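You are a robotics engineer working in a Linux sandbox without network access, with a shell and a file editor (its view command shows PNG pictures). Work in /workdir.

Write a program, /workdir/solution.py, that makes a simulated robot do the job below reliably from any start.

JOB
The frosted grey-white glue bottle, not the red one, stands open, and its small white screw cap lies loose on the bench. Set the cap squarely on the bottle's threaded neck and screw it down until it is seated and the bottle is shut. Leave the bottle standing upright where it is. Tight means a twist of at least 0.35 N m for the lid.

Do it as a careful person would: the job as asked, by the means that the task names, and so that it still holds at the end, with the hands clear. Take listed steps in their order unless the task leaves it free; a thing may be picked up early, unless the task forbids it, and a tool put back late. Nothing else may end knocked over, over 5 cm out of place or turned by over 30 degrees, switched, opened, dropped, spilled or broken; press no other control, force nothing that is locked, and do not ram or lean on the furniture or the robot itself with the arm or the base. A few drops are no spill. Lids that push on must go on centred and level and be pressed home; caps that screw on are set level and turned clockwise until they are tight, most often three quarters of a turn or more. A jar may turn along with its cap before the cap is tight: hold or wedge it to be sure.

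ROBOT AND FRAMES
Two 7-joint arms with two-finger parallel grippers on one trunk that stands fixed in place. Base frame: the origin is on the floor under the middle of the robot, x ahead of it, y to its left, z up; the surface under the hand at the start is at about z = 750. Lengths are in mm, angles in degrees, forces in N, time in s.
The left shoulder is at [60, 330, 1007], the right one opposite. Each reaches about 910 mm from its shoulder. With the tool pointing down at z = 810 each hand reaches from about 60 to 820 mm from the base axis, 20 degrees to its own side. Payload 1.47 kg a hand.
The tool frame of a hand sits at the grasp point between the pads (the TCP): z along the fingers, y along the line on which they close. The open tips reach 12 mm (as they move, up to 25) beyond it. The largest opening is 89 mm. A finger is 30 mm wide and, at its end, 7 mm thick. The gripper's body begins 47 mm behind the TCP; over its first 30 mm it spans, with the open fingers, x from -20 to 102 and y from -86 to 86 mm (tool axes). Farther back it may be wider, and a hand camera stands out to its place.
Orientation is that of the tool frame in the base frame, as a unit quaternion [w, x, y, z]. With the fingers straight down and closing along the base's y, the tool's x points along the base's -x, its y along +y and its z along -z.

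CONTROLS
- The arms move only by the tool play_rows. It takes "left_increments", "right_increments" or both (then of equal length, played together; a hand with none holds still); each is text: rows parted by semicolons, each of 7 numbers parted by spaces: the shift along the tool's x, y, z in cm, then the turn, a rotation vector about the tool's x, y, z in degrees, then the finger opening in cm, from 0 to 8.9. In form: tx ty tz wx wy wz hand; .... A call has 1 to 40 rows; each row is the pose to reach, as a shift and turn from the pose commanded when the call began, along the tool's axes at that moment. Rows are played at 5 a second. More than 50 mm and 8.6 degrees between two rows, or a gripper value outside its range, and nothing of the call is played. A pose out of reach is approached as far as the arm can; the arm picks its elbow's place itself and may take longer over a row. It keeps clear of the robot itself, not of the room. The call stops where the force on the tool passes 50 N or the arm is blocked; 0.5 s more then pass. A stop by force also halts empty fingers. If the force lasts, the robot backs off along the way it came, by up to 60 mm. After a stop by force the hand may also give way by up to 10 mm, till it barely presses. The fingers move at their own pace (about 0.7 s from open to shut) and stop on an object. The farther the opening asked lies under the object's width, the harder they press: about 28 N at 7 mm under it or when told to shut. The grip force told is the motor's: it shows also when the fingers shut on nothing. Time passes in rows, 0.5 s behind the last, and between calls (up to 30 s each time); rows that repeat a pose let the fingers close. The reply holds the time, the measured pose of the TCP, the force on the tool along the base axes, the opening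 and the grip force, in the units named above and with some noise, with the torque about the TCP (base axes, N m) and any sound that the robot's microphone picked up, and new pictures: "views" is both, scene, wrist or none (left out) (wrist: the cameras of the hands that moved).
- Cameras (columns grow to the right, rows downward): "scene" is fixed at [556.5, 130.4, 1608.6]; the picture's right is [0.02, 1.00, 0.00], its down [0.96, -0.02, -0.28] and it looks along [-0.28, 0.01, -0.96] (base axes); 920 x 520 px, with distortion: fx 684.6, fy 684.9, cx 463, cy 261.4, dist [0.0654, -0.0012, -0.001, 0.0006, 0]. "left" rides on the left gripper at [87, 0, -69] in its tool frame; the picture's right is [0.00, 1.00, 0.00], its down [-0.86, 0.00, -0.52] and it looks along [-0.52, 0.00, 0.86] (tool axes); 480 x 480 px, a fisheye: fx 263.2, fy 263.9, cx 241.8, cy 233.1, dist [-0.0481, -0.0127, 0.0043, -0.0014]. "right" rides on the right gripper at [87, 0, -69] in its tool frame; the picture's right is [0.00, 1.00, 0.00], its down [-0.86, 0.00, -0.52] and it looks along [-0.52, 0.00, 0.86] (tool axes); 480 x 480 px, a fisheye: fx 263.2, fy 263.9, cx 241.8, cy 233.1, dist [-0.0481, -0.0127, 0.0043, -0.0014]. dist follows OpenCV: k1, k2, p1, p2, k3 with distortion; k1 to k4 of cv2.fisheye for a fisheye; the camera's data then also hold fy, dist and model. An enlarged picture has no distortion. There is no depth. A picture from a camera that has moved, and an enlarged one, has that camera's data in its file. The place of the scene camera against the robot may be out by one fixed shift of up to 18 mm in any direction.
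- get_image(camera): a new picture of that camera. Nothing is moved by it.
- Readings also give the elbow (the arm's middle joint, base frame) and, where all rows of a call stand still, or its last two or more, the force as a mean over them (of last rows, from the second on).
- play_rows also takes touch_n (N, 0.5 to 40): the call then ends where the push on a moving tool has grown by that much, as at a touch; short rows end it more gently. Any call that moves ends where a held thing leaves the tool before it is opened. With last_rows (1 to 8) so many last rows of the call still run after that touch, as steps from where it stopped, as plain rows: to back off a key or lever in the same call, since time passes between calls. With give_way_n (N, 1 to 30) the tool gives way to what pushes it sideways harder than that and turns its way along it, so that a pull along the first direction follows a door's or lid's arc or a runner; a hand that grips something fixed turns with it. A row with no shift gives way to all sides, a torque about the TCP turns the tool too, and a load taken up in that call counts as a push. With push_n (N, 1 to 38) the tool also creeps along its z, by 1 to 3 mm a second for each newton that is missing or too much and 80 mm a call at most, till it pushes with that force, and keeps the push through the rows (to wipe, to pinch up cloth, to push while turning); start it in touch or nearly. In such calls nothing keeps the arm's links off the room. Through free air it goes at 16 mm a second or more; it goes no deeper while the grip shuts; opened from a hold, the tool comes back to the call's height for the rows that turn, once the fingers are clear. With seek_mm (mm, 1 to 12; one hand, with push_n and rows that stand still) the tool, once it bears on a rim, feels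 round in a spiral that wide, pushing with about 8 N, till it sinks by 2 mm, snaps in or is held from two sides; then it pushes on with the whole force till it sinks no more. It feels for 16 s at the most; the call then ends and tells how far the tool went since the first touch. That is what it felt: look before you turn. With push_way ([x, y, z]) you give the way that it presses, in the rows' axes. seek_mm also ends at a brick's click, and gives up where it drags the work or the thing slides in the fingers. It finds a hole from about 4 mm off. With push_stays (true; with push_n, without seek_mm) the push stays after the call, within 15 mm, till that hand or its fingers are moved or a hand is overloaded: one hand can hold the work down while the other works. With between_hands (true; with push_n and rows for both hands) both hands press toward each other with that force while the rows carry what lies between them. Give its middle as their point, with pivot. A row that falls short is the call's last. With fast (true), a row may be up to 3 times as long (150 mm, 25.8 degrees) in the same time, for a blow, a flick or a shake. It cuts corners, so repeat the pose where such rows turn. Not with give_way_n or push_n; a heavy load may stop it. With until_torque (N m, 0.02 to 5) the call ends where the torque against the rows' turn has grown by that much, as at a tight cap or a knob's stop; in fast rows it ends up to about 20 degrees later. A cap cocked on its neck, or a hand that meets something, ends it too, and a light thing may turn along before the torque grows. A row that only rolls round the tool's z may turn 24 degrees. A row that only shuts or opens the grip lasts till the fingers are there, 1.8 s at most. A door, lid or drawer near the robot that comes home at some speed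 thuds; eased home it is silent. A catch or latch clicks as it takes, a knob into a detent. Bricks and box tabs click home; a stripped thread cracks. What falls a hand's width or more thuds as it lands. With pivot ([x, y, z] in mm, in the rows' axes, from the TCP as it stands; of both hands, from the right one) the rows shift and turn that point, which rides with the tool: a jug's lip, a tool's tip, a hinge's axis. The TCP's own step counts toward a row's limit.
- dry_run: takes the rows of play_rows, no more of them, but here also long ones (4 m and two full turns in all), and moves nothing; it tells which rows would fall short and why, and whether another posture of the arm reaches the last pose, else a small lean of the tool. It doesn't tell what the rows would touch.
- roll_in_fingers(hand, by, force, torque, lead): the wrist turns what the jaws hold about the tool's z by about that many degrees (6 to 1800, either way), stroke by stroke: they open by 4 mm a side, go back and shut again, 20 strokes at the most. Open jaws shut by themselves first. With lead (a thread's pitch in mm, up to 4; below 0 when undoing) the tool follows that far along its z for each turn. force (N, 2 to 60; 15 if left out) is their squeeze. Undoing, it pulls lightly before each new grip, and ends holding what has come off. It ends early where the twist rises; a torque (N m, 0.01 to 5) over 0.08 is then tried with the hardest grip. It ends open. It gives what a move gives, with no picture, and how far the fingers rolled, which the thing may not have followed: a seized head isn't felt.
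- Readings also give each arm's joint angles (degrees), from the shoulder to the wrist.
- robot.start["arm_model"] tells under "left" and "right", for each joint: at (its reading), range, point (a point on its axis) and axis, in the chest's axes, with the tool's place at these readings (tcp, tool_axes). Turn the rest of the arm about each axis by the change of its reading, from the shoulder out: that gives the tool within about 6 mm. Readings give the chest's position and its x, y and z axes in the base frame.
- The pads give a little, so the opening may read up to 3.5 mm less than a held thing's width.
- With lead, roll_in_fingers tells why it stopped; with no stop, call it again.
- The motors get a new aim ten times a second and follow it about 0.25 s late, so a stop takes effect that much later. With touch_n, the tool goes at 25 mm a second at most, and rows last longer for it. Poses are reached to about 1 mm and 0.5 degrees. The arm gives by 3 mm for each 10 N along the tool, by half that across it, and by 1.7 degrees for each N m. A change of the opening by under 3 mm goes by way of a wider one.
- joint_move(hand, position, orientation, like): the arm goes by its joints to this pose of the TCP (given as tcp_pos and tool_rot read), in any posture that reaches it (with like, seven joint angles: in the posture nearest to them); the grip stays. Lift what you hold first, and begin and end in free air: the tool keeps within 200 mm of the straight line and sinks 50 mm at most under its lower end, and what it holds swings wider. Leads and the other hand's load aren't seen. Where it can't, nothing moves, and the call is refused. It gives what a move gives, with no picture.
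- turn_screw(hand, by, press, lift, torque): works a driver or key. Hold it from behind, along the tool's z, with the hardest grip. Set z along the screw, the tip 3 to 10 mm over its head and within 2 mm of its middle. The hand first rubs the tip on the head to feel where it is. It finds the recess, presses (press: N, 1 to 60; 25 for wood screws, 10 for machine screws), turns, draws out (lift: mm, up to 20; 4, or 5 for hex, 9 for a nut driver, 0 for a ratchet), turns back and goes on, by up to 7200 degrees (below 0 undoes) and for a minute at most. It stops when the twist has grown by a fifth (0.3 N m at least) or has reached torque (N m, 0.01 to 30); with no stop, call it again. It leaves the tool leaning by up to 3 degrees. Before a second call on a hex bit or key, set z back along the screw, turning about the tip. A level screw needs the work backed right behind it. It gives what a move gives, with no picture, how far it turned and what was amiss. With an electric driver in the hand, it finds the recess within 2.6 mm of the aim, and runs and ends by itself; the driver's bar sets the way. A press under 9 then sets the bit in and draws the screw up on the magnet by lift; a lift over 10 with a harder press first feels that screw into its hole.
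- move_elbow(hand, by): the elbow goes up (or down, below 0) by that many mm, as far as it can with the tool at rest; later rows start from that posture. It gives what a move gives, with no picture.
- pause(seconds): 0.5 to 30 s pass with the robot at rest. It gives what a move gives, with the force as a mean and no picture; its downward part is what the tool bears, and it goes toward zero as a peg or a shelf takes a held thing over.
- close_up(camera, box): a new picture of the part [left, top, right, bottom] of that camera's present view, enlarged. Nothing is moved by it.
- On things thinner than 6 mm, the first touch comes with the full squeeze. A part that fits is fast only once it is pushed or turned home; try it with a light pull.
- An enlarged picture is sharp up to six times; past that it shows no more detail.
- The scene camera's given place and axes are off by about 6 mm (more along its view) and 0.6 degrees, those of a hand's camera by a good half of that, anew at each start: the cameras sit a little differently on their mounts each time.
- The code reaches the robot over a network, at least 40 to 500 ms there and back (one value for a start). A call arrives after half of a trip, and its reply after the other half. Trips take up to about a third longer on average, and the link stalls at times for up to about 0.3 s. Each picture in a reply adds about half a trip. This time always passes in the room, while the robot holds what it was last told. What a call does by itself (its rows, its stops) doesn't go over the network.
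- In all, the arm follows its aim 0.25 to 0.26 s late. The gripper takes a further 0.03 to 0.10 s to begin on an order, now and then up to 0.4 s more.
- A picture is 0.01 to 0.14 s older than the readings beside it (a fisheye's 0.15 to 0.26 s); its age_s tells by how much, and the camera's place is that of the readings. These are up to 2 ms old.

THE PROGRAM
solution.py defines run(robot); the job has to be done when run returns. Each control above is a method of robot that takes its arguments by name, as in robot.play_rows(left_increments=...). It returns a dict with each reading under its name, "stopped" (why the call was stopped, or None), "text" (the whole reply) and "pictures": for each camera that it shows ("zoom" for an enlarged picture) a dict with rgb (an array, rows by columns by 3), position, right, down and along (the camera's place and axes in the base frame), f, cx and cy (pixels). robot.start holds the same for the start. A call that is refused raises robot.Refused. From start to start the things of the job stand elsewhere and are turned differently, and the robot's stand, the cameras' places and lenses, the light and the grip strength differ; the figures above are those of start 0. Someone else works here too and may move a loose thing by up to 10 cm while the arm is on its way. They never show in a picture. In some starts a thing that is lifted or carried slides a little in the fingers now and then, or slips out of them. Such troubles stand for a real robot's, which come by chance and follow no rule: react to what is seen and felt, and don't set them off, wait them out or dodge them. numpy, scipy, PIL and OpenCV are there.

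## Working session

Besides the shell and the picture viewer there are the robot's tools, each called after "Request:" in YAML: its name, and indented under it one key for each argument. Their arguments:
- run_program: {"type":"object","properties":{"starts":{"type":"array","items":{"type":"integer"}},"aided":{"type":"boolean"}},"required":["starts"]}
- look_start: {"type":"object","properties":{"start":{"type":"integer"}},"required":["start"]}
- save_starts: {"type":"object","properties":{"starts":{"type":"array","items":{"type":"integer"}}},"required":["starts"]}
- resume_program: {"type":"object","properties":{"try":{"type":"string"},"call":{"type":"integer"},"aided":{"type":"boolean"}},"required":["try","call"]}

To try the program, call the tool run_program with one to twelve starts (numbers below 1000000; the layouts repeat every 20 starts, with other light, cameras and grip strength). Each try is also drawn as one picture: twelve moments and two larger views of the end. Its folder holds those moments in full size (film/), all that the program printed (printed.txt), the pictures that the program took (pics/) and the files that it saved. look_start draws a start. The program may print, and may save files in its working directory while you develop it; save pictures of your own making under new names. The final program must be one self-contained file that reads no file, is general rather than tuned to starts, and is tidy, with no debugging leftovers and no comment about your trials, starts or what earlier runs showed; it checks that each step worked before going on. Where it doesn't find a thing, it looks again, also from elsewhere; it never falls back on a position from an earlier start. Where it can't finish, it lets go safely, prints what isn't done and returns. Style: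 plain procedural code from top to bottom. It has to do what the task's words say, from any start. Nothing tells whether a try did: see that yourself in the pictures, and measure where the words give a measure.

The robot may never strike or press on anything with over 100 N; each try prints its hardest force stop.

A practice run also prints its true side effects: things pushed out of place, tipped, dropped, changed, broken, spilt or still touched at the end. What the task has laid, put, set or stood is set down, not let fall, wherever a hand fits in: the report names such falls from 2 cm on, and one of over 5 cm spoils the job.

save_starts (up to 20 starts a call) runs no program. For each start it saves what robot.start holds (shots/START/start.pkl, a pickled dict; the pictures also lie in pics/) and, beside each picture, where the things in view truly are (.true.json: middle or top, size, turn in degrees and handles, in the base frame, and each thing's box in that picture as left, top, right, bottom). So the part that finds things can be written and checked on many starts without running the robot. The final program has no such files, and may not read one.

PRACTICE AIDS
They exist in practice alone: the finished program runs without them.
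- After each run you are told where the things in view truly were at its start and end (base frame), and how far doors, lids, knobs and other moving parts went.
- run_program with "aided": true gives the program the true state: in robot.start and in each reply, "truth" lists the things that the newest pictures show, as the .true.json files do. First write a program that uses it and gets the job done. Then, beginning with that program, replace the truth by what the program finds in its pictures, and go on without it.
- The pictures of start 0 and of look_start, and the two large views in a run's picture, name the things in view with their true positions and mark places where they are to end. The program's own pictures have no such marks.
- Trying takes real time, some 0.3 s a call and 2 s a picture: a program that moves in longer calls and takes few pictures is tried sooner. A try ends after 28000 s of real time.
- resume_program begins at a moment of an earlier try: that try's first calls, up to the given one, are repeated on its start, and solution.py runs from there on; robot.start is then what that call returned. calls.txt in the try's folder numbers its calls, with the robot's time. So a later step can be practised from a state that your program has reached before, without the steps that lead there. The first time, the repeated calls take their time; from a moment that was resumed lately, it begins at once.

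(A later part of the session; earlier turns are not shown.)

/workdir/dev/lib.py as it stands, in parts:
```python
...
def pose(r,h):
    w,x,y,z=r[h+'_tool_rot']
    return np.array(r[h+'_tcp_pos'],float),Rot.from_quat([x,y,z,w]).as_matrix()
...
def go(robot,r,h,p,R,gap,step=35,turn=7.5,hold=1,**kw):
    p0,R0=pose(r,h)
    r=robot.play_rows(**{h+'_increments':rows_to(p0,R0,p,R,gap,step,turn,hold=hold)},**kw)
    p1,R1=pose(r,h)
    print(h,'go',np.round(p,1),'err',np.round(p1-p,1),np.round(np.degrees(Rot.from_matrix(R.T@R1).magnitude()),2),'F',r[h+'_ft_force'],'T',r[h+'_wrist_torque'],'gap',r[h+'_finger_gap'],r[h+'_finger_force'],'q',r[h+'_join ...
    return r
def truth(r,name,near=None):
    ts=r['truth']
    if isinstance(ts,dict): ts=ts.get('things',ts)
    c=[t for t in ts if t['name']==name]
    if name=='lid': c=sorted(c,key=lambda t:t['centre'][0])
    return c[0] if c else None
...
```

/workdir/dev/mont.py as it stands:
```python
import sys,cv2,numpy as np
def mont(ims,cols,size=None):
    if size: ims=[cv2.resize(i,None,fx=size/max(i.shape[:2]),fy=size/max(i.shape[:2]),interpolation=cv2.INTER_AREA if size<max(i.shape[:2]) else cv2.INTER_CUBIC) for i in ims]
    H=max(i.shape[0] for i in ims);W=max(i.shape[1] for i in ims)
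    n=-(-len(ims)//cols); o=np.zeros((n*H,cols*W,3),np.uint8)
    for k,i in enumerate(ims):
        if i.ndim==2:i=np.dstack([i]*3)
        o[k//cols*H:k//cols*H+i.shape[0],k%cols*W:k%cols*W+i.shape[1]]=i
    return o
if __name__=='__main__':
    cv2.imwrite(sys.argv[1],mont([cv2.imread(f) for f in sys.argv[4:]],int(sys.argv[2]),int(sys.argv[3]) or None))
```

Request:
run_program:
  starts: [14]
  aided: true

```text
start 14: the program ran to its end; ended at 46 s after 27 calls; force stops 0; side effects: glue bottle is still touched; glue bottle/cap is still touched; picture: runs/004_start14/film.png
truly, at the start (base frame, mm): glue bottle middle [456.0, 135.0, 811.0], turned -49.0 degrees; lid middle [420.0, -20.0, 758.0], turned 90.0 degrees; lid middle [650.0, 200.0, 878.0], turned 46.0 degrees; bag of spare wheels middle [592.0, 332.0, 754.0]; frosted plastic cup middle [609.0, 433.0, 793.0], turned 90.0 degrees; glue remover bottle middle [650.0, 200.0, 816.0], turned 46.0 degrees; domed cream lid middle [666.0, 341.0, 779.0], turned 90.0 degrees; hand cream pot middle [666.0, 341.0, 759.0], turned 90.0 degrees; hair tie middle [667.0, 344.0, 752.0]; glue-stained reject hull middle [693.0, 16.0, 767.0], turned 152.0 degrees; hatch cover middle [667.0, 432.0, 752.0], turned 90.0 degrees; mud flap middle [688.0, 429.0, 754.0], turned -171.0 degrees; masking tape middle [545.0, 570.0, 762.0], turned 90.0 degrees; rolled tape stub middle [715.0, 346.0, 754.0], turned 93.0 degrees; mud flap middle [697.0, 422.0, 754.0], turned 10.0 degrees; tank hull middle [710.0, 55.0, 759.0], turned 151.0 degrees
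truly, at the end (base frame, mm): glue bottle middle [455.0, 135.0, 812.0], turned -49.0 degrees; lid middle [454.0, 135.0, 873.0], turned -70.0 degrees; lid middle [650.0, 200.0, 878.0], turned 46.0 degrees; glue remover bottle middle [650.0, 200.0, 816.0], turned 46.0 degrees; bag of spare wheels middle [592.0, 332.0, 754.0]; glue-stained reject hull middle [693.0, 16.0, 767.0], turned 152.0 degrees; tank hull middle [710.0, 55.0, 759.0], turned 151.0 degrees; domed cream lid middle [666.0, 341.0, 779.0], turned 90.0 degrees; hand cream pot middle [666.0, 341.0, 759.0], turned 90.0 degrees; hair tie middle [667.0, 344.0, 752.0]; spare wheel middle [727.0, 306.0, 753.0], turned 90.0 degrees; frosted plastic cup middle [609.0, 433.0, 793.0], turned 90.0 degrees; armour plate middle [725.0, 331.0, 752.0], turned 130.0 degrees; rolled tape stub middle [715.0, 346.0, 754.0], turned 93.0 degrees; hatch cover middle [746.0, 319.0, 755.0], turned 160.0 degrees; armour plate middle [724.0, 348.0, 752.0], turned 110.0 degrees
truly, parts that move: dial turns from 0 (shut) to 355 (open) degrees: 0 at the start, 0 to 0 on the way, 0 at the end; drying fan speed dial turns from 0 (shut) to 120 (open) degrees: 0 at the start, 0 to 0 on the way, 0 at the end
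29.2, 0.3, 51.3, -14.1] None
      ["left joints allow a turn about the tool's z of: [160.0, -180.0]"]
{'name': 'lid', 'centre': [457.0, 134.0, 881.0], 'size': [28.0, 28.0, 16.0], 'yaw': 50.0, 'tilt': 0, 'foot_top_z': [873.0, 889.0]}
turn left t 36.9 [456.2, 134.6, 899.3] [0.002, 0.866, -0.5, -0.001] F [-0.3, -0.8, 5.9] T [0.02, 0.04, 0.02] gap 27.5 28.1 q [19.8, -0.4, 6.3, 129.1, 0.4, 51.4, -34.0] None
      ["left joints allow a turn about the tool's z of: [140.0, -200.0]"]
{'name': 'lid', 'centre': [457.0, 133.0, 881.0], 'size': [28.0, 28.0, 16.0], 'yaw': 30.0, 'tilt': 0, 'foot_top_z': [873.0, 889.0]}
turn left t 38.8 [456.2, 134.5, 899.4] [0.002, 0.767, -0.642, 0.0] F [-0.7, 0.0, 5.2] T [0.01, 0.02, 0.01] gap 27.5 27.8 q [19.8, -0.4, 6.4, 129.1, 0.4, 51.3, -54.0] None
      ["left joints allow a turn about the tool's z of: [120.0, -220.0]"]
{'name': 'lid', 'centre': [456.0, 133.0, 881.0], 'size': [28.0, 28.0, 16.0], 'yaw': 10.0, 'tilt': 0, 'foot_top_z': [873.0, 889.0]}
turn left t 40.6 [456.1, 134.7, 899.4] [-0.002, -0.642, 0.767, -0.002] F [-1.7, -0.5, 5.6] T [0.04, 0.01, 0.0] gap 27.5 27.8 q [19.7, -0.5, 6.4, 129.3, 0.4, 51.2, -74.2] None
      ["left joints allow a turn about the tool's z of: [100.0, -240.0]"]
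{'name': 'lid', 'centre': [456.0, 133.0, 881.0], 'size': [28.0, 28.0, 16.0], 'yaw': -10.0, 'tilt': 0, 'foot_top_z': [873.0, 889.0]}
turn left t 42.4 [456.0, 134.3, 899.5] [0.002, -0.5, 0.866, -0.001] F [-1.2, 0.7, 5.7] T [0.04, 0.04, 0.03] gap 27.5 27.5 q [19.8, -0.6, 6.5, 129.4, -0.1, 51.0, -93.6] None
      ["left joints allow a turn about the tool's z of: [80.0, -260.0]"]
{'name': 'lid', 'centre': [455.0, 133.0, 881.0], 'size': [28.0, 28.0, 16.0], 'yaw': -30.0, 'tilt': 0, 'foot_top_z': [873.0, 889.0]}
turn left t 44.2 [456.0, 134.7, 899.5] [0.001, -0.34, 0.94, 0.0] F [-2.9, -0.2, 5.9] T [0.06, 0.07, 0.05] gap 27.5 27.8 q [19.7, -0.5, 6.6, 129.3, 0.0, 51.2, -113.9] None
      ["left joints allow a turn about the tool's z of: [60.0, -280.0]"]
{'name': 'lid', 'centre': [455.0, 134.0, 881.0], 'size': [28.0, 28.0, 16.0], 'yaw': -50.0, 'tilt': 0, 'foot_top_z': [873.0, 889.0]}
turn left t 46.0 [455.6, 135.4, 891.8] [0.0, -0.175, 0.985, 0.002] F [0.5, 0.3, 0.6] T [0.05, -0.02, 0.02] gap 27.5 28.0 q [19.7, 0.2, 6.6, 129.9, -0.2, 50.0, -133.5] None
      ["left joints allow a turn about the tool's z of: [40.0, -300.0]"]
{'name': 'lid', 'centre': [455.0, 135.0, 873.0], 'size': [28.0, 28.0, 16.0], 'yaw': -70.0, 'tilt': 0, 'foot_top_z': [865.0, 881.0]}
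```

```bash
cd /workdir; d=$(ls -d runs/* | tail -1); echo $d; cut -c1-250 $d/printed.txt | tail -n +8; ls $d/pics/*.png | xargs -n1 basename | tr '\n' ' '
```

```text
runs/004_start14
left go [420. -20. 960.] err [-1.4 -0.2  0.8] 0.0 F [0.6, 0.1, 0.0] T [0.03, 0.03, -0.02] gap 27.5 28.2 q [30.1, 6.5, 14.9, 110.4, -1.8, 63.3, 45.7] None
left go [456. 135. 960.] err [1.2 0.  0.6] 0.0 F [0.1, -0.3, 1.1] T [0.02, 0.02, -0.01] gap 27.5 27.6 q [20.1, -4.7, 5.9, 123.2, 0.6, 61.4, 25.7] None
[  57.85834406   48.96292671  -33.20683537  112.05157183  118.84733806
   92.96458001 -148.        ] 0.005411657143645706 [ 217.31804536 -133.75273938 1166.25363551] [ 456.49114847 -109.75392825  910.22726223]
[  58.5909863    30.78488606  -46.1434747   121.51346792  103.84269742
   96.62141369 -141.27546614] 0.0012495725030236687 [ 186.79250128 -195.07989459 1240.12019416] [ 464.41898081 -200.4162454  1025.12186574]
pre right t 20.3 [471.7, 40.2, 931.9] [-0.5, 0.487, 0.578, 0.423] F [0.0, -0.4, 0.8] T [-0.01, -0.01, 0.01] gap 88.9 0.1 q [55.6, 29.2, -42.5, 121.4, 102.3, 94.5, -141.7] None
right go [472.   40.3 812. ] err [ 0.3 -0.4  0.5] 0.35 F [-0.7, 1.0, 1.2] T [-0.04, -0.01, -0.01] gap 88.9 0.1 q [48.8, 47.5, -35.1, 116.2, 109.3, 100.2, -152.2] None
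right go [457.  129.1 812. ] err [-0.7  1.2 -1.9] 0.31 F [-0.3, 0.5, 0.5] T [0.04, -0.01, -0.01] gap 88.9 0.0 q [55.5, 48.0, -30.2, 111.7, 117.2, 91.0, -148.5] None
hold right t 25.7 [456.3, 130.2, 810.3] [-0.502, 0.489, 0.577, 0.421] F [-0.1, 1.2, -0.2] T [0.02, -0.02, -0.02] gap 54.2 27.7 q [55.4, 48.0, -30.2, 111.7, 117.2, 91.0, -148.5] None
      ["right joints allow a turn about the tool's z of: [330.0, -60.0]"]
{'name': 'glue bottle', 'centre': [455.0, 135.0, 812.0], 'size': [55.0, 55.0, 123.0], 'yaw': -49.0, 'tilt': 0, 'foot_top_z': [750.0, 873.0]}
left go [455. 135. 915.] err [-0.3  0.1 -1.3] 0.0 F [-0.4, -0.2, -1.0] T [0.0, 0.01, -0.02] gap 27.5 27.7 q [20.0, -1.9, 6.2, 128.4, 0.3, 53.6, 26.0] None
left go [455. 135. 908.] err [ 0.1 -0.1 -0.5] 0.0 F [0.0, -1.0, 0.1] T [0.03, -0.02, -0.03] gap 27.5 27.7 q [20.0, -1.3, 6.2, 128.8, 0.2, 52.6, 26.1] None
{'name': 'lid', 'centre': [457.0, 135.0, 889.0], 'size': [28.0, 28.0, 16.0], 'yaw': 90.0, 'tilt': 0, 'foot_top_z': [881.0, 897.0]}
left go [455. 135. 880.] err [ 0.4 -0.2 19.8] 0.0 F [0.2, -0.2, -0.3] T [-0.05, 0.0, 0.02] gap 27.5 27.5 q [20.0, -0.6, 6.3, 129.3, 0.1, 51.3, 26.2] stopped in row 8 (left hand): the force on the tool changed by as much as was asked; the commanded po
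touch left t 31.3 [455.4, 134.8, 899.8] [0.0, 1.0, 0.0, 0.0] F [0.2, -0.2, -0.3] T [-0.05, 0.0, 0.02] gap 27.5 27.5 q [20.0, -0.6, 6.3, 129.3, 0.1, 51.3, 26.2] stopped in row 8 (left hand): the force on the tool changed by as much as was asked; the c
      ["left joints allow a turn about the tool's z of: [200.0, -140.0]", "stopped in row 8 (left hand): the force on the tool changed by as much as was asked; the commanded pose now lies on the row's line, as far along as the tool got"]
{'name': 'lid', 'centre': [457.0, 135.0, 881.0], 'size': [28.0, 28.0, 16.0], 'yaw': 90.0, 'tilt': 0, 'foot_top_z': [873.0, 889.0]}
turn left t 33.3 [456.0, 134.3, 899.7] [0.002, 0.984, -0.176, 0.0] F [-2.0, -0.8, 6.1] T [0.03, 0.04, 0.01] gap 27.5 27.9 q [19.9, -0.4, 6.3, 129.2, 0.3, 51.3, 5.8] None
      ["left joints allow a turn about the tool's z of: [180.0, -160.0]"]
{'name': 'lid', 'centre': [457.0, 134.0, 881.0], 'size': [28.0, 28.0, 16.0], 'yaw': 70.0, 'tilt': 0, 'foot_top_z': [873.0, 889.0]}
turn left t 35.1 [456.2, 134.9, 899.4] [0.002, 0.94, -0.342, 0.0] F [-1.5, -0.3, 5.7] T [0.03, 0.05, -0.01] gap 27.5 28.1 q [19.9, -0.4, 6.3, 129.2, 0.3, 51.3, -14.1] None
      ["left joints allow a turn about the tool's z of: [160.0, -180.0]"]
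{'name': 'lid', 'centre': [457.0, 134.0, 881.0], 'size': [28.0, 28.0, 16.0], 'yaw': 50.0, 'tilt': 0, 'foot_top_z': [873.0, 889.0]}
turn left t 36.9 [456.2, 134.6, 899.3] [0.002, 0.866, -0.5, -0.001] F [-0.3, -0.8, 5.9] T [0.02, 0.04, 0.02] gap 27.5 28.1 q [19.8, -0.4, 6.3, 129.1, 0.4, 51.4, -34.0] None
      ["left joints allow a turn about the tool's z of: [140.0, -200.0]"]
{'name': 'lid', 'centre': [457.0, 133.0, 881.0], 'size': [28.0, 28.0, 16.0], 'yaw': 30.0, 'tilt': 0, 'foot_top_z': [873.0, 889.0]}
turn left t 38.8 [456.2, 134.5, 899.4] [0.002, 0.767, -0.642, 0.0] F [-0.7, 0.0, 5.2] T [0.01, 0.02, 0.01] gap 27.5 27.8 q [19.8, -0.4, 6.4, 129.1, 0.4, 51.3, -54.0] None
      ["left joints allow a turn about the tool's z of: [120.0, -220.0]"]
{'name': 'lid', 'centre': [456.0, 133.0, 881.0], 'size': [28.0, 28.0, 16.0], 'yaw': 10.0, 'tilt': 0, 'foot_top_z': [873.0, 889.0]}
turn left t 40.6 [456.1, 134.7, 899.4] [-0.002, -0.642, 0.767, -0.002] F [-1.7, -0.5, 5.6] T [0.04, 0.01, 0.0] gap 27.5 27.8 q [19.7, -0.5, 6.4, 129.3, 0.4, 51.2, -74.2] None
      ["left joints allow a turn about the tool's z of: [100.0, -240.0]"]
{'name': 'lid', 'centre': [456.0, 133.0, 881.0], 'size': [28.0, 28.0, 16.0], 'yaw': -10.0, 'tilt': 0, 'foot_top_z': [873.0, 889.0]}
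turn left t 42.4 [456.0, 134.3, 899.5] [0.002, -0.5, 0.866, -0.001] F [-1.2, 0.7, 5.7] T [0.04, 0.04, 0.03] gap 27.5 27.5 q [19.8, -0.6, 6.5, 129.4, -0.1, 51.0, -93.6] None
      ["left joints allow a turn about the tool's z of: [80.0, -260.0]"]
{'name': 'lid', 'centre': [455.0, 133.0, 881.0], 'size': [28.0, 28.0, 16.0], 'yaw': -30.0, 'tilt': 0, 'foot_top_z': [873.0, 889.0]}
turn left t 44.2 [456.0, 134.7, 899.5] [0.001, -0.34, 0.94, 0.0] F [-2.9, -0.2, 5.9] T [0.06, 0.07, 0.05] gap 27.5 27.8 q [19.7, -0.5, 6.6, 129.3, 0.0, 51.2, -113.9] None
      ["left joints allow a turn about the tool's z of: [60.0, -280.0]"]
{'name': 'lid', 'centre': [455.0, 134.0, 881.0], 'size': [28.0, 28.0, 16.0], 'yaw': -50.0, 'tilt': 0, 'foot_top_z': [873.0, 889.0]}
turn left t 46.0 [455.6, 135.4, 891.8] [0.0, -0.175, 0.985, 0.002] F [0.5, 0.3, 0.6] T [0.05, -0.02, 0.02] gap 27.5 28.0 q [19.7, 0.2, 6.6, 129.9, -0.2, 50.0, -133.5] None
      ["left joints allow a turn about the tool's z of: [40.0, -300.0]"]
{'name': 'lid', 'centre': [455.0, 135.0, 873.0], 'size': [28.0, 28.0, 16.0], 'yaw': -70.0, 'tilt': 0, 'foot_top_z': [865.0, 881.0]}
000_left.png 000_right.png 000_scene.png 006_left.png 008_left.png 013_right.png 014_right.png 016_right.png 018_left.png 018_scene.png 019_zoom.png 020_zoom.png 021_left.png 021_scene.png 022_zoom.png 023_left.png 024_left.png 025_left.png 027_left.png 028_left.png 029_left.png 031_left.png 032_left.png 033_zoom.png 
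```

```bash
cd /workdir/runs/004_start14/pics; python3 ../../../dev/mont.py ../../../pics/a.png 4 480 008_left.png 013_right.png 016_right.png 018_left.png 019_zoom.png 020_zoom.png 022_zoom.png 033_zoom.png
```

```text
(no output)
```

View /workdir/pics/a.png

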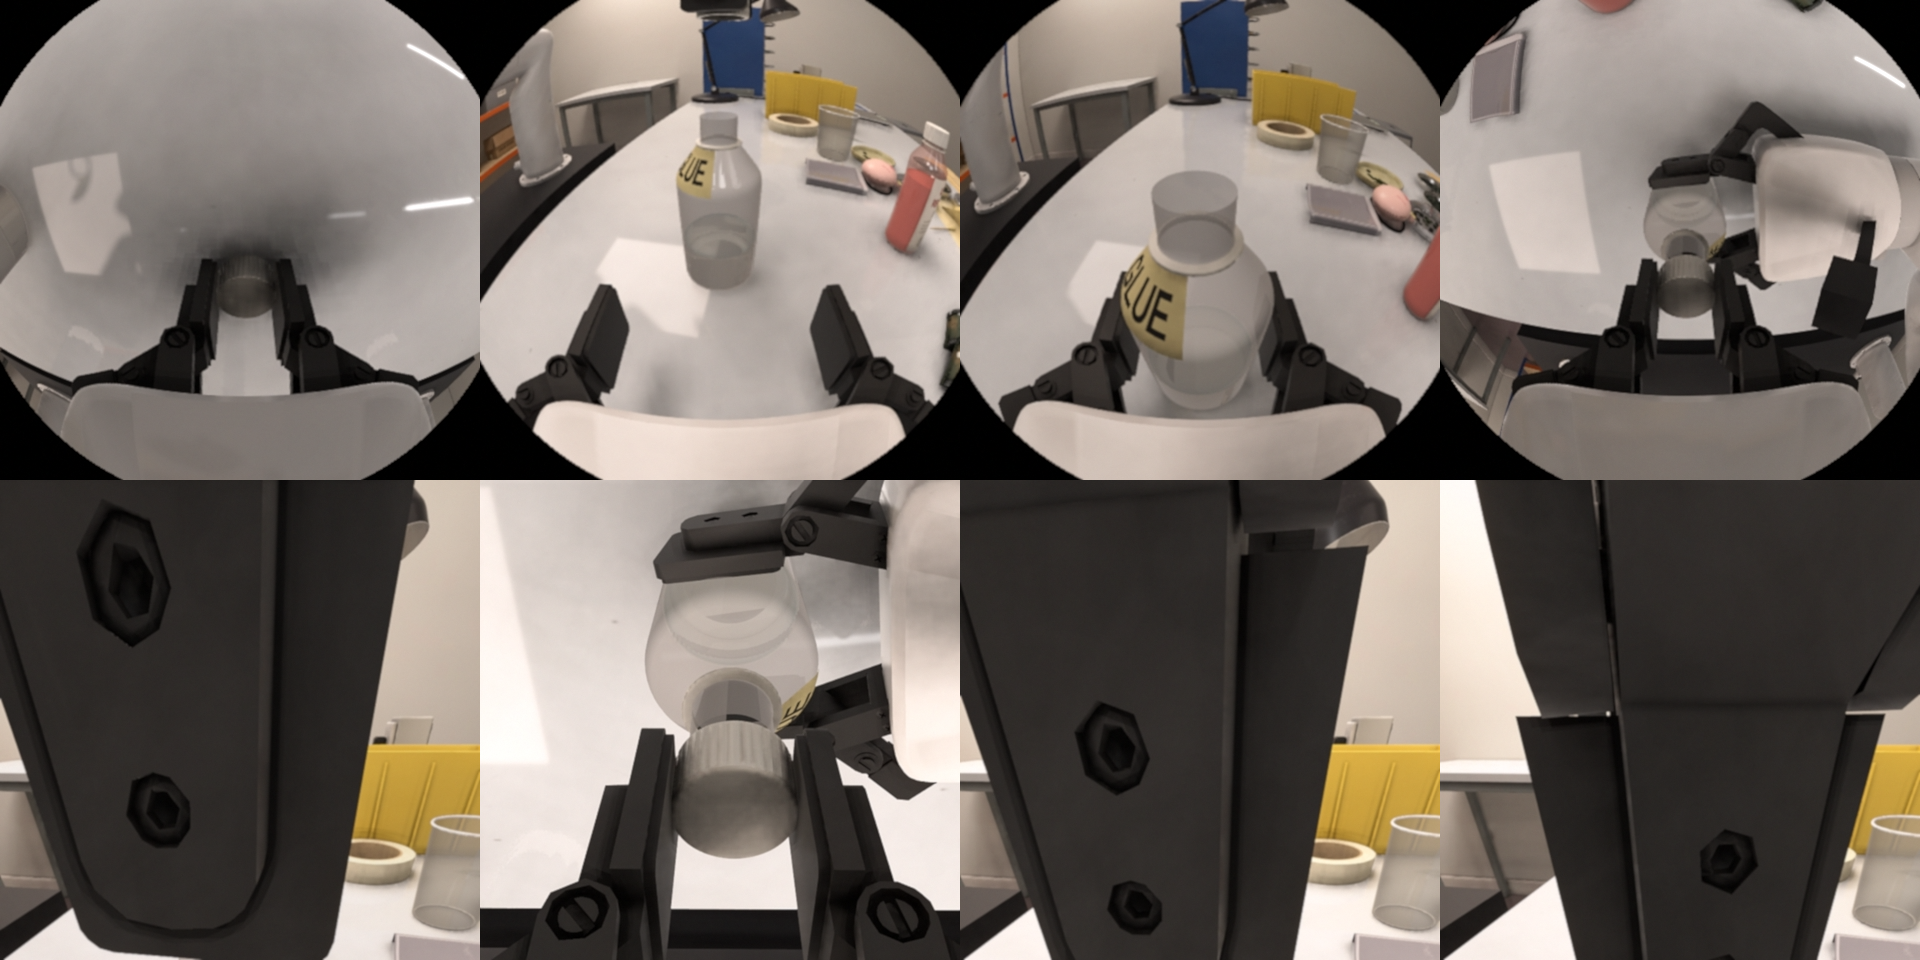

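```bash
cd /workdir; cat >> dev/lib.py <<'E'
def show(tag,r,h):
    p,R=pose(r,h)
    print(tag,r['t'],p,'tilt',np.round(np.degrees(R[:2,2]),1),'F',r[h+'_ft_force'],'T',r[h+'_wrist_torque'],'g',r[h+'_finger_gap'],r[h+'_finger_force'],'j7',r[h+'_joint angles'][6],[l for l in r['text'].split('\n') if not l.startswith(('left_','right_','t:','chest')) and 'joints allow' not in l],{k:v for k,v in r.items() if not k.startswith(('left','right','chest')) and k not in('t','text','stopped','pictures','truth','arm_model')} or '')
def tr(r):
    print('    truth',[(t['name'],t['centre'],t['yaw'],t['tilt']) for t in (truth(r,'lid'),truth(r,'glue bottle')) if t])
E
cat > dev/e4.py <<'E'
def run(robot):
    r=robot.start;C='left';H='right'
    def rows(s,**k): return robot.play_rows(**{C+'_increments':s},**k)
    r=rows('0 0 0 0 0 0 0;'*2+'0 0 0 0 0 0 0',push_n=5); show('push',r,C)
    for s in range(3):
        r=rows('0 0 0 0 0 0 3.8; 0 0 0 0 0 0 3.8;'+'; '.join(f'0 0 0 0 0 {-20*i} 3.8' for i in range(1,10))+'; 0 0 0 0 0 -180 3.8',views='wrist'); show('back',r,C);tr(r)
        r=rows('0 0 0 0 0 0 0; 0 0 0 0 0 0 0'); show('shut',r,C)
        for k in range(4):
            r=rows('; '.join(f'0 0 0 0 0 {5*i} 0' for i in (1,2,3,4,5,6,7,8,9,9,9)),push_n=5,until_torque=0.25,views='wrist'); show('turn',r,C);tr(r)
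            print('       holder T',r[H+'_wrist_torque'],r[H+'_ft_force'])
            if r['stopped']: return
E
cat dev/lib.py dev/e4.py > solution.py
```

```text
(no output)
```

Request:
resume_program:
  try: "runs/004_start14"
  call: 27
  aided: true

```text
start 14: the program ran to its end; ended at 61 s after 6 calls; force stops 0; side effects: glue bottle is still touched; glue bottle/cap is still touched; picture: runs/005_start14/film.png
truly, at the start (base frame, mm): glue bottle middle [456.0, 135.0, 811.0], turned -49.0 degrees; lid middle [420.0, -20.0, 758.0], turned 90.0 degrees; lid middle [650.0, 200.0, 878.0], turned 46.0 degrees; bag of spare wheels middle [592.0, 332.0, 754.0]; frosted plastic cup middle [609.0, 433.0, 793.0], turned 90.0 degrees; glue remover bottle middle [650.0, 200.0, 816.0], turned 46.0 degrees; domed cream lid middle [666.0, 341.0, 779.0], turned 90.0 degrees; hand cream pot middle [666.0, 341.0, 759.0], turned 90.0 degrees; hair tie middle [667.0, 344.0, 752.0]; glue-stained reject hull middle [693.0, 16.0, 767.0], turned 152.0 degrees; hatch cover middle [667.0, 432.0, 752.0], turned 90.0 degrees; mud flap middle [688.0, 429.0, 754.0], turned -171.0 degrees; masking tape middle [545.0, 570.0, 762.0], turned 90.0 degrees; rolled tape stub middle [715.0, 346.0, 754.0], turned 93.0 degrees; mud flap middle [697.0, 422.0, 754.0], turned 10.0 degrees; tank hull middle [710.0, 55.0, 759.0], turned 151.0 degrees
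truly, at the end (base frame, mm): glue bottle middle [456.0, 135.0, 812.0], turned -49.0 degrees; lid middle [456.0, 135.0, 869.0], turned -171.0 degrees; lid middle [650.0, 200.0, 878.0], turned 46.0 degrees; glue remover bottle middle [650.0, 200.0, 816.0], turned 46.0 degrees; bag of spare wheels middle [592.0, 332.0, 754.0]; glue-stained reject hull middle [693.0, 16.0, 767.0], turned 152.0 degrees; tank hull middle [710.0, 55.0, 759.0], turned 151.0 degrees; domed cream lid middle [666.0, 341.0, 779.0], turned 90.0 degrees; hand cream pot middle [666.0, 341.0, 759.0], turned 90.0 degrees; hair tie middle [667.0, 344.0, 752.0]; spare wheel middle [727.0, 306.0, 753.0], turned 90.0 degrees; taped toothpick middle [751.0, 239.0, 752.0], turned -173.0 degrees; frosted plastic cup middle [609.0, 433.0, 793.0], turned 90.0 degrees; armour plate middle [725.0, 331.0, 752.0], turned 130.0 degrees; rolled tape stub middle [715.0, 346.0, 754.0], turned 93.0 degrees; hatch cover middle [746.0, 319.0, 755.0], turned 160.0 degrees
truly, parts that move: dial turns from 0 (shut) to 355 (open) degrees: 0 at the start, 0 to 0 on the way, 0 at the end; drying fan speed dial turns from 0 (shut) to 120 (open) degrees: 0 at the start, 0 to 0 on the way, 0 at the end
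push 48.4 [456.2 135.1 888.4] tilt [0.2 0. ] F [-0.2, -1.0, 5.1] T [0.03, 0.1, -0.02] g 27.5 28.1 j7 -133.6 [] 
back 52.0 [455.6 134.8 886. ] tilt [-0.2 -0.2] F [-0.2, 0.2, -0.4] T [0.0, 0.01, 0.02] g 37.6 0.1 j7 45.7 [] 
    truth [('lid', [456.0, 135.0, 870.0], -70.0, 0), ('glue bottle', [456.0, 135.0, 812.0], -49.0, 0)]
shut 53.2 [455.6 134.9 886. ] tilt [-0.3 -0.1] F [-0.3, 0.5, -0.2] T [0.03, 0.0, 0.01] g 27.9 27.8 j7 45.8 [] 
turn 56.0 [455.8 135.  885.5] tilt [-0.3  0.2] F [-1.7, 1.4, 3.4] T [0.06, 0.13, 0.02] g 27.9 28.3 j7 1.4 [] 
    truth [('lid', [456.0, 135.0, 869.0], -115.0, 0), ('glue bottle', [456.0, 135.0, 812.0], -49.0, 0)]
       holder T [-0.07, -0.03, -0.06] [1.1, -1.3, 0.4]
turn 59.2 [456.1 135.2 884.9] tilt [-0.2  0.1] F [-0.3, 0.8, 4.9] T [0.04, 0.03, 0.21] g 27.9 27.8 j7 -43.1 [] 
    truth [('lid', [456.0, 135.0, 869.0], -159.0, 0), ('glue bottle', [456.0, 135.0, 811.0], -49.0, 0)]
       holder T [-0.02, -0.03, -0.2] [1.7, -0.3, -0.9]
turn 60.5 [456.  135.2 884.8] tilt [-0.3  0.2] F [-1.3, 0.7, 0.7] T [0.02, 0.03, -0.38] g 27.9 28.7 j7 -54.3 ['stopped in row 4 (left hand): the torque grew by the amount asked; the commanded pose is now the measured one'] {'stopped in row 4 (left hand)': 'the torque grew by the amount asked; the commanded pose is now the measured one'}
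    truth [('lid', [456.0, 135.0, 869.0], -171.0, 0), ('glue bottle', [456.0, 135.0, 812.0], -49.0, 0)]
       holder T [0.04, 0.06, 0.39] [1.0, -1.5, -1.3]
```

```bash
cd /workdir; d=$(ls -d runs/* | tail -1); echo $d; cut -c1-330 $d/printed.txt | head -24
```

```text
runs/005_start14
push 48.4 [456.2 135.1 888.4] tilt [0.2 0. ] F [-0.2, -1.0, 5.1] T [0.03, 0.1, -0.02] g 27.5 28.1 j7 -133.6 [] 
back 52.0 [455.6 134.8 886. ] tilt [-0.2 -0.2] F [-0.2, 0.2, -0.4] T [0.0, 0.01, 0.02] g 37.6 0.1 j7 45.7 [] 
    truth [('lid', [456.0, 135.0, 870.0], -70.0, 0), ('glue bottle', [456.0, 135.0, 812.0], -49.0, 0)]
shut 53.2 [455.6 134.9 886. ] tilt [-0.3 -0.1] F [-0.3, 0.5, -0.2] T [0.03, 0.0, 0.01] g 27.9 27.8 j7 45.8 [] 
turn 56.0 [455.8 135.  885.5] tilt [-0.3  0.2] F [-1.7, 1.4, 3.4] T [0.06, 0.13, 0.02] g 27.9 28.3 j7 1.4 [] 
    truth [('lid', [456.0, 135.0, 869.0], -115.0, 0), ('glue bottle', [456.0, 135.0, 812.0], -49.0, 0)]
       holder T [-0.07, -0.03, -0.06] [1.1, -1.3, 0.4]
turn 59.2 [456.1 135.2 884.9] tilt [-0.2  0.1] F [-0.3, 0.8, 4.9] T [0.04, 0.03, 0.21] g 27.9 27.8 j7 -43.1 [] 
    truth [('lid', [456.0, 135.0, 869.0], -159.0, 0), ('glue bottle', [456.0, 135.0, 811.0], -49.0, 0)]
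       holder T [-0.02, -0.03, -0.2] [1.7, -0.3, -0.9]
turn 60.5 [456.  135.2 884.8] tilt [-0.3  0.2] F [-1.3, 0.7, 0.7] T [0.02, 0.03, -0.38] g 27.9 28.7 j7 -54.3 ['stopped in row 4 (left hand): the torque grew by the amount asked; the commanded pose is now the measured one'] {'stopped in row 4 (left hand)': 'the torque grew by the amount asked; the commanded pose is now the measur
    truth [('lid', [456.0, 135.0, 869.0], -171.0, 0), ('glue bottle', [456.0, 135.0, 812.0], -49.0, 0)]
       holder T [0.04, 0.06, 0.39] [1.0, -1.5, -1.3]
```

```bash
cd /workdir; tail -8 runs/005_start14/calls.txt; cat > dev/e5.py <<'E'
def run(robot):
    r=robot.start;C='left';H='right'
    def rows(s,**k): return robot.play_rows(**{C+'_increments':s},**k)
    def line(tag,r): print(tag,'j7',r[C+'_joint angles'][6],'z',r[C+'_tcp_pos'][2],'Fz',r[C+'_ft_force'][2],'T',r[C+'_wrist_torque'][2],r[H+'_wrist_torque'][2],'lid',[(truth(r,'lid')[k]) for k in('centre','yaw')] if r['pictures'] else '',r['stopped'] or '',[l for l in r['text'].split('\n') if 'sound' in l or 'hear' in l] or '')
    for k in range(24):
        r=rows('0 0 0 0 0 3 0; 0 0 0 0 0 3 0; 0 0 0 0 0 3 0',views='wrist' if k%4==3 else 'none'); line('cw',r)
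        if r[C+'_wrist_torque'][2]>0.75: break
    r=rows('0 0 0 0 0 0 3.8; 0 0 0 0 0 0 3.8')
    p,R=pose(r,C)
    r=go(robot,r,C,p+[0,0,80],R,38,views='both');tr(r)
    robot.close_up(camera=H,box=[160,110,340,290])
    robot.close_up(camera='scene',box=[460,320,640,420])
E
cat dev/lib.py dev/e5.py > solution.py
```

```text
26 47.0 s play_rows
27 47.1 s close_up
28 48.4 s play_rows
29 52.0 s play_rows
30 53.2 s play_rows
31 56.0 s play_rows
32 59.2 s play_rows
33 60.5 s play_rows
```

Request:
resume_program:
  try: "runs/005_start14"
  call: 31
  aided: true

```text
start 14: the program ran to its end; ended at 88 s after 28 calls; force stops 0; side effects: glue bottle is still touched; picture: runs/006_start14/film.png
truly, at the start (base frame, mm): glue bottle middle [456.0, 135.0, 811.0], turned -49.0 degrees; lid middle [420.0, -20.0, 758.0], turned 90.0 degrees; lid middle [650.0, 200.0, 878.0], turned 46.0 degrees; bag of spare wheels middle [592.0, 332.0, 754.0]; frosted plastic cup middle [609.0, 433.0, 793.0], turned 90.0 degrees; glue remover bottle middle [650.0, 200.0, 816.0], turned 46.0 degrees; domed cream lid middle [666.0, 341.0, 779.0], turned 90.0 degrees; hand cream pot middle [666.0, 341.0, 759.0], turned 90.0 degrees; hair tie middle [667.0, 344.0, 752.0]; glue-stained reject hull middle [693.0, 16.0, 767.0], turned 152.0 degrees; hatch cover middle [667.0, 432.0, 752.0], turned 90.0 degrees; mud flap middle [688.0, 429.0, 754.0], turned -171.0 degrees; masking tape middle [545.0, 570.0, 762.0], turned 90.0 degrees; rolled tape stub middle [715.0, 346.0, 754.0], turned 93.0 degrees; mud flap middle [697.0, 422.0, 754.0], turned 10.0 degrees; tank hull middle [710.0, 55.0, 759.0], turned 151.0 degrees
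truly, at the end (base frame, mm): glue bottle middle [456.0, 135.0, 812.0], turned -49.0 degrees; lid middle [456.0, 135.0, 869.0], turned -174.0 degrees; glue remover bottle middle [650.0, 200.0, 816.0], turned 46.0 degrees; lid middle [650.0, 200.0, 878.0], turned 46.0 degrees; bag of spare wheels middle [592.0, 332.0, 754.0]; glue-stained reject hull middle [693.0, 16.0, 767.0], turned 152.0 degrees; tank hull middle [710.0, 55.0, 759.0], turned 151.0 degrees; domed cream lid middle [666.0, 341.0, 779.0], turned 90.0 degrees; hand cream pot middle [666.0, 341.0, 759.0], turned 90.0 degrees; hair tie middle [667.0, 344.0, 752.0]; spare wheel middle [727.0, 306.0, 753.0], turned 90.0 degrees; frosted plastic cup middle [609.0, 433.0, 793.0], turned 90.0 degrees; armour plate middle [725.0, 331.0, 752.0], turned 130.0 degrees; rolled tape stub middle [715.0, 346.0, 754.0], turned 93.0 degrees; hatch cover middle [746.0, 319.0, 755.0], turned 160.0 degrees; armour plate middle [724.0, 348.0, 752.0], turned 110.0 degrees
cw j7 -1.6 z 885.4 Fz 3.7 T 0.01 -0.02 lid   
cw j7 -4.8 z 885.4 Fz 3.6 T 0.04 -0.06 lid   
cw j7 -7.7 z 885.3 Fz 4.6 T 0.01 -0.02 lid   
cw j7 -10.7 z 885.3 Fz 3.7 T 0.06 -0.03 lid [[456.0, 135.0, 869.0], -127.0]  
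cw j7 -13.7 z 885.3 Fz 4.5 T 0.05 -0.01 lid   
cw j7 -16.4 z 885.3 Fz 4.8 T 0.02 -0.06 lid   
cw j7 -19.2 z 885.2 Fz 4.9 T 0.07 0.02 lid   
cw j7 -22.6 z 885.2 Fz 3.7 T 0.0 -0.02 lid [[456.0, 135.0, 869.0], -139.0]  
cw j7 -25.7 z 885.1 Fz 3.8 T 0.03 -0.07 lid   
cw j7 -28.8 z 885.0 Fz 3.0 T 0.01 -0.01 lid   
cw j7 -31.4 z 885.0 Fz 3.3 T 0.04 -0.01 lid   
cw j7 -34.6 z 885.0 Fz 4.4 T 0.02 -0.03 lid [[456.0, 135.0, 869.0], -151.0]  
cw j7 -37.4 z 885.0 Fz 2.5 T 0.06 -0.09 lid   
cw j7 -40.3 z 884.9 Fz 4.7 T 0.1 -0.14 lid   
cw j7 -43.4 z 884.9 Fz 2.1 T 0.25 -0.21 lid   
cw j7 -46.2 z 885.0 Fz 4.1 T 0.31 -0.28 lid [[456.0, 135.0, 869.0], -162.0]  
cw j7 -48.9 z 885.0 Fz 4.1 T 0.36 -0.37 lid   
cw j7 -51.6 z 885.0 Fz 3.0 T 0.45 -0.44 lid   
cw j7 -54.6 z 885.0 Fz 5.1 T 0.53 -0.54 lid   
cw j7 -57.8 z 884.9 Fz 2.4 T 0.61 -0.58 lid [[456.0, 135.0, 869.0], -174.0]  
cw j7 -60.4 z 884.9 Fz 2.0 T 0.66 -0.6 lid   
cw j7 -63.8 z 884.9 Fz 3.1 T 0.49 -0.48 lid   
cw j7 -66.7 z 884.9 Fz 2.9 T 0.56 -0.56 lid   
cw j7 -69.6 z 884.9 Fz 2.5 T 0.54 -0.55 lid [[456.0, 135.0, 869.0], -176.0]  
left go [455.7 134.9 963.4] err [ 0.7  1.6 -0.4] 0.26 F [0.7, 0.6, -0.1] T [0.0, -0.02, 0.01] gap 38.3 0.1 q [16.8, -5.1, 9.0, 123.2, 1.0, 61.9, -71.8] None
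    truth [('lid', [456.0, 135.0, 869.0], -174.0, 0), ('glue bottle', [456.0, 135.0, 812.0], -49.0, 0)]
```

```bash
cd /workdir; d=$(ls -d runs/* | tail -1); python3 dev/mont.py pics/a.png 2 0 $d/pics/*zoom.png
```

```text
(no output)
```

View /workdir/pics/a.png

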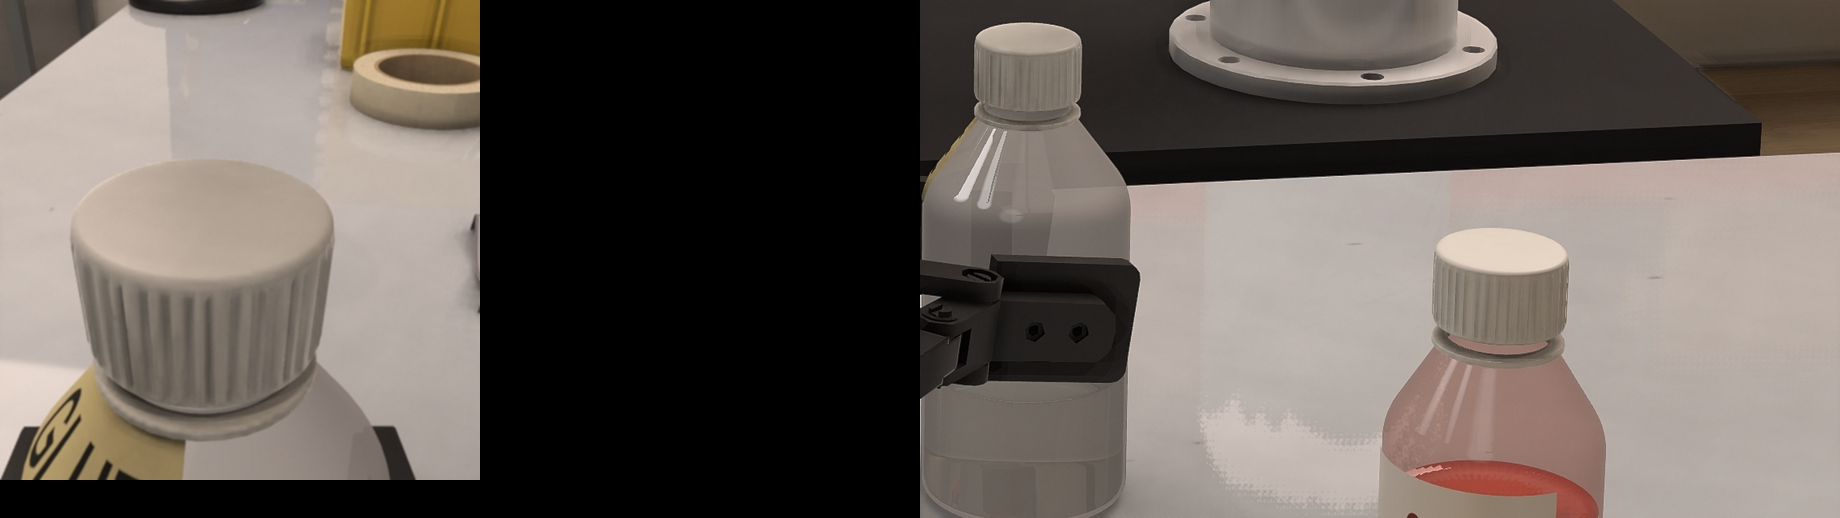

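```bash
cd /workdir; cat > dev/e6.py <<'E'
def run(robot):
    r=robot.start;C='left';H='right'
    def rows(s,**k): return robot.play_rows(**{C+'_increments':s},**k)
    def line(tag,r): print(tag,'j7',r[C+'_joint angles'][6],'z',r[C+'_tcp_pos'][2],'Fz',r[C+'_ft_force'][2],'T',r[C+'_wrist_torque'][2],r[H+'_wrist_torque'][2],'lid',[(truth(r,'lid')[k]) for k in('centre','yaw','tilt')] if r['pictures'] else '',(r['stopped'] or '')[:60],[l for l in r['text'].split('\n') if 'sound' in l or 'hear' in l] or '')
    def turn(a,n=4): return '; '.join(f'0 0 0 0 0 {a*min(i,n)/n} 0' for i in range(1,n+3))
    def regrip(a):
        n=int(abs(a)/20)+1
        rows('0 0 0 0 0 0 3.8; 0 0 0 0 0 0 3.8;'+'; '.join(f'0 0 0 0 0 {a*i/n} 3.8' for i in list(range(1,n+1))+[n]))
        return rows('0 0 0 0 0 0 0; 0 0 0 0 0 0 0')
    r=regrip(110); line('regrip',r)
    for k in range(10):
        r=rows(turn(-30),push_n=2,views='wrist'); line('ccw',r)
    r=regrip(300); line('regrip',r)
    for k in range(10):
        r=rows(turn(-30),push_n=2,views='wrist'); line('ccw',r)
    for k in range(10):
        r=rows(turn(30),push_n=3,until_torque=.25,views='wrist'); line('cw',r)
        if r['stopped']: return
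    r=regrip(-300); line('regrip',r)
    for k in range(10):
        r=rows(turn(30),push_n=3,until_torque=.25,views='wrist'); line('cw',r)
        if r['stopped']: return
E
cat dev/lib.py dev/e6.py > solution.py
```

```text
(no output)
```

Request:
resume_program:
  try: "runs/005_start14"
  call: 32
  aided: true

```text
start 14: the program ran to its end; ended at 122 s after 33 calls; force stops 0; side effects: glue bottle is still touched; glue bottle/cap is still touched; picture: runs/007_start14/film.png
truly, at the start (base frame, mm): glue bottle middle [456.0, 135.0, 811.0], turned -49.0 degrees; lid middle [420.0, -20.0, 758.0], turned 90.0 degrees; lid middle [650.0, 200.0, 878.0], turned 46.0 degrees; bag of spare wheels middle [592.0, 332.0, 754.0]; frosted plastic cup middle [609.0, 433.0, 793.0], turned 90.0 degrees; glue remover bottle middle [650.0, 200.0, 816.0], turned 46.0 degrees; domed cream lid middle [666.0, 341.0, 779.0], turned 90.0 degrees; hand cream pot middle [666.0, 341.0, 759.0], turned 90.0 degrees; hair tie middle [667.0, 344.0, 752.0]; glue-stained reject hull middle [693.0, 16.0, 767.0], turned 152.0 degrees; hatch cover middle [667.0, 432.0, 752.0], turned 90.0 degrees; mud flap middle [688.0, 429.0, 754.0], turned -171.0 degrees; masking tape middle [545.0, 570.0, 762.0], turned 90.0 degrees; rolled tape stub middle [715.0, 346.0, 754.0], turned 93.0 degrees; mud flap middle [697.0, 422.0, 754.0], turned 10.0 degrees; tank hull middle [710.0, 55.0, 759.0], turned 151.0 degrees
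truly, at the end (base frame, mm): glue bottle middle [456.0, 135.0, 812.0], turned -49.0 degrees; lid middle [456.0, 135.0, 869.0], turned 172.0 degrees; glue remover bottle middle [650.0, 200.0, 816.0], turned 46.0 degrees; lid middle [650.0, 200.0, 878.0], turned 46.0 degrees; bag of spare wheels middle [592.0, 332.0, 754.0]; glue-stained reject hull middle [693.0, 16.0, 767.0], turned 152.0 degrees; tank hull middle [710.0, 55.0, 759.0], turned 151.0 degrees; domed cream lid middle [666.0, 341.0, 779.0], turned 90.0 degrees; hand cream pot middle [666.0, 341.0, 759.0], turned 90.0 degrees; hair tie middle [667.0, 344.0, 752.0]; spare wheel middle [727.0, 306.0, 753.0], turned 90.0 degrees; frosted plastic cup middle [609.0, 433.0, 793.0], turned 90.0 degrees; armour plate middle [725.0, 331.0, 752.0], turned 130.0 degrees; rolled tape stub middle [715.0, 346.0, 754.0], turned 93.0 degrees; hatch cover middle [746.0, 319.0, 755.0], turned 160.0 degrees; armour plate middle [724.0, 348.0, 752.0], turned 110.0 degrees
regrip j7 -153.6 z 882.2 Fz -0.4 T 0.01 -0.01 lid   
ccw j7 -123.8 z 882.4 Fz 2.0 T 0.02 0.01 lid [[456.0, 135.0, 869.0], -129.0, 0]  
ccw j7 -93.5 z 882.9 Fz 2.0 T -0.03 0.04 lid [[455.0, 136.0, 869.0], -99.0, 0]  
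ccw j7 -63.5 z 883.2 Fz 2.8 T -0.02 0.03 lid [[455.0, 135.0, 870.0], -69.0, 0]  
ccw j7 -33.6 z 883.6 Fz 2.4 T -0.01 0.02 lid [[455.0, 136.0, 870.0], -39.0, 0]  
ccw j7 -3.3 z 884.0 Fz 2.3 T -0.03 0.06 lid [[455.0, 136.0, 870.0], -8.0, 0]  
ccw j7 26.5 z 884.3 Fz 2.6 T 0.0 -0.01 lid [[455.0, 135.0, 871.0], 21.0, 0]  
ccw j7 56.2 z 884.7 Fz 0.3 T -0.02 0.02 lid [[454.0, 135.0, 871.0], 51.0, 0]  
ccw j7 86.4 z 885.2 Fz 2.6 T -0.05 -0.01 lid [[455.0, 135.0, 871.0], 81.0, 0]  
ccw j7 116.3 z 885.1 Fz 0.3 T 0.02 0.02 lid [[455.0, 135.0, 872.0], 111.0, 0]  
ccw j7 146.2 z 885.1 Fz 2.8 T 0.0 -0.02 lid [[455.0, 134.0, 872.0], 141.0, 0]  
regrip j7 -153.8 z 884.3 Fz -0.1 T 0.03 -0.01 lid   
ccw j7 -123.9 z 884.3 Fz 2.9 T -0.04 -0.01 lid [[456.0, 135.0, 872.0], 171.0, 0]  
ccw j7 -94.1 z 884.3 Fz 0.5 T -0.01 0.02 lid [[455.0, 135.0, 872.0], -159.0, 0]  
ccw j7 -63.8 z 884.3 Fz 3.8 T -0.01 0.04 lid [[455.0, 135.0, 872.0], -129.0, 1]  
ccw j7 -33.4 z 884.3 Fz 1.8 T 0.01 0.02 lid [[455.0, 136.0, 872.0], -99.0, 0]  
ccw j7 -3.5 z 884.3 Fz 1.9 T 0.02 0.01 lid [[454.0, 136.0, 872.0], -69.0, 0]  
ccw j7 26.8 z 884.4 Fz 3.4 T 0.01 -0.01 lid [[454.0, 135.0, 872.0], -39.0, 0]  
ccw j7 56.5 z 884.3 Fz 0.6 T 0.01 0.04 lid [[454.0, 135.0, 872.0], -9.0, 0]  
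ccw j7 86.6 z 884.2 Fz 2.1 T -0.03 0.0 lid [[455.0, 135.0, 872.0], 21.0, 0]  
ccw j7 116.6 z 884.2 Fz 0.9 T -0.01 0.02 lid [[455.0, 134.0, 872.0], 51.0, 0]  
ccw j7 146.8 z 884.2 Fz 0.2 T -0.02 0.02 lid [[455.0, 134.0, 872.0], 81.0, 0]  
cw j7 116.8 z 884.0 Fz 3.7 T -0.02 -0.04 lid [[455.0, 134.0, 871.0], 51.0, 0]  
cw j7 86.8 z 883.8 Fz 3.5 T 0.04 -0.02 lid [[455.0, 134.0, 871.0], 21.0, 0]  
cw j7 56.6 z 883.5 Fz 2.1 T 0.01 0.01 lid [[455.0, 135.0, 871.0], -9.0, 0]  
cw j7 26.7 z 883.1 Fz 3.8 T 0.02 -0.03 lid [[455.0, 135.0, 870.0], -39.0, 0]  
cw j7 -3.4 z 882.7 Fz 3.7 T 0.02 -0.03 lid [[455.0, 135.0, 870.0], -69.0, 0]  
cw j7 -33.2 z 882.5 Fz 3.0 T -0.01 -0.04 lid [[455.0, 135.0, 870.0], -99.0, 0]  
cw j7 -63.2 z 882.2 Fz 3.1 T 0.01 -0.03 lid [[455.0, 135.0, 869.0], -129.0, 0]  
cw j7 -93.1 z 881.8 Fz 1.9 T 0.01 -0.04 lid [[455.0, 135.0, 869.0], -159.0, 0]  
cw j7 -122.1 z 881.5 Fz 1.5 T -0.11 0.1 lid [[456.0, 135.0, 869.0], 172.0, 0] stopped in row 6 (left hand): the torque grew by the amount
```

```bash
cd /workdir; d=$(ls -d runs/* | tail -1); head -20 $d/printed.txt
```

```text
regrip j7 -153.6 z 882.2 Fz -0.4 T 0.01 -0.01 lid   
ccw j7 -123.8 z 882.4 Fz 2.0 T 0.02 0.01 lid [[456.0, 135.0, 869.0], -129.0, 0]  
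ccw j7 -93.5 z 882.9 Fz 2.0 T -0.03 0.04 lid [[455.0, 136.0, 869.0], -99.0, 0]  
ccw j7 -63.5 z 883.2 Fz 2.8 T -0.02 0.03 lid [[455.0, 135.0, 870.0], -69.0, 0]  
ccw j7 -33.6 z 883.6 Fz 2.4 T -0.01 0.02 lid [[455.0, 136.0, 870.0], -39.0, 0]  
ccw j7 -3.3 z 884.0 Fz 2.3 T -0.03 0.06 lid [[455.0, 136.0, 870.0], -8.0, 0]  
ccw j7 26.5 z 884.3 Fz 2.6 T 0.0 -0.01 lid [[455.0, 135.0, 871.0], 21.0, 0]  
ccw j7 56.2 z 884.7 Fz 0.3 T -0.02 0.02 lid [[454.0, 135.0, 871.0], 51.0, 0]  
ccw j7 86.4 z 885.2 Fz 2.6 T -0.05 -0.01 lid [[455.0, 135.0, 871.0], 81.0, 0]  
ccw j7 116.3 z 885.1 Fz 0.3 T 0.02 0.02 lid [[455.0, 135.0, 872.0], 111.0, 0]  
ccw j7 146.2 z 885.1 Fz 2.8 T 0.0 -0.02 lid [[455.0, 134.0, 872.0], 141.0, 0]  
regrip j7 -153.8 z 884.3 Fz -0.1 T 0.03 -0.01 lid   
ccw j7 -123.9 z 884.3 Fz 2.9 T -0.04 -0.01 lid [[456.0, 135.0, 872.0], 171.0, 0]  
ccw j7 -94.1 z 884.3 Fz 0.5 T -0.01 0.02 lid [[455.0, 135.0, 872.0], -159.0, 0]  
ccw j7 -63.8 z 884.3 Fz 3.8 T -0.01 0.04 lid [[455.0, 135.0, 872.0], -129.0, 1]  
ccw j7 -33.4 z 884.3 Fz 1.8 T 0.01 0.02 lid [[455.0, 136.0, 872.0], -99.0, 0]  
ccw j7 -3.5 z 884.3 Fz 1.9 T 0.02 0.01 lid [[454.0, 136.0, 872.0], -69.0, 0]  
ccw j7 26.8 z 884.4 Fz 3.4 T 0.01 -0.01 lid [[454.0, 135.0, 872.0], -39.0, 0]  
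ccw j7 56.5 z 884.3 Fz 0.6 T 0.01 0.04 lid [[454.0, 135.0, 872.0], -9.0, 0]  
ccw j7 86.6 z 884.2 Fz 2.1 T -0.03 0.0 lid [[455.0, 135.0, 872.0], 21.0, 0]  
```

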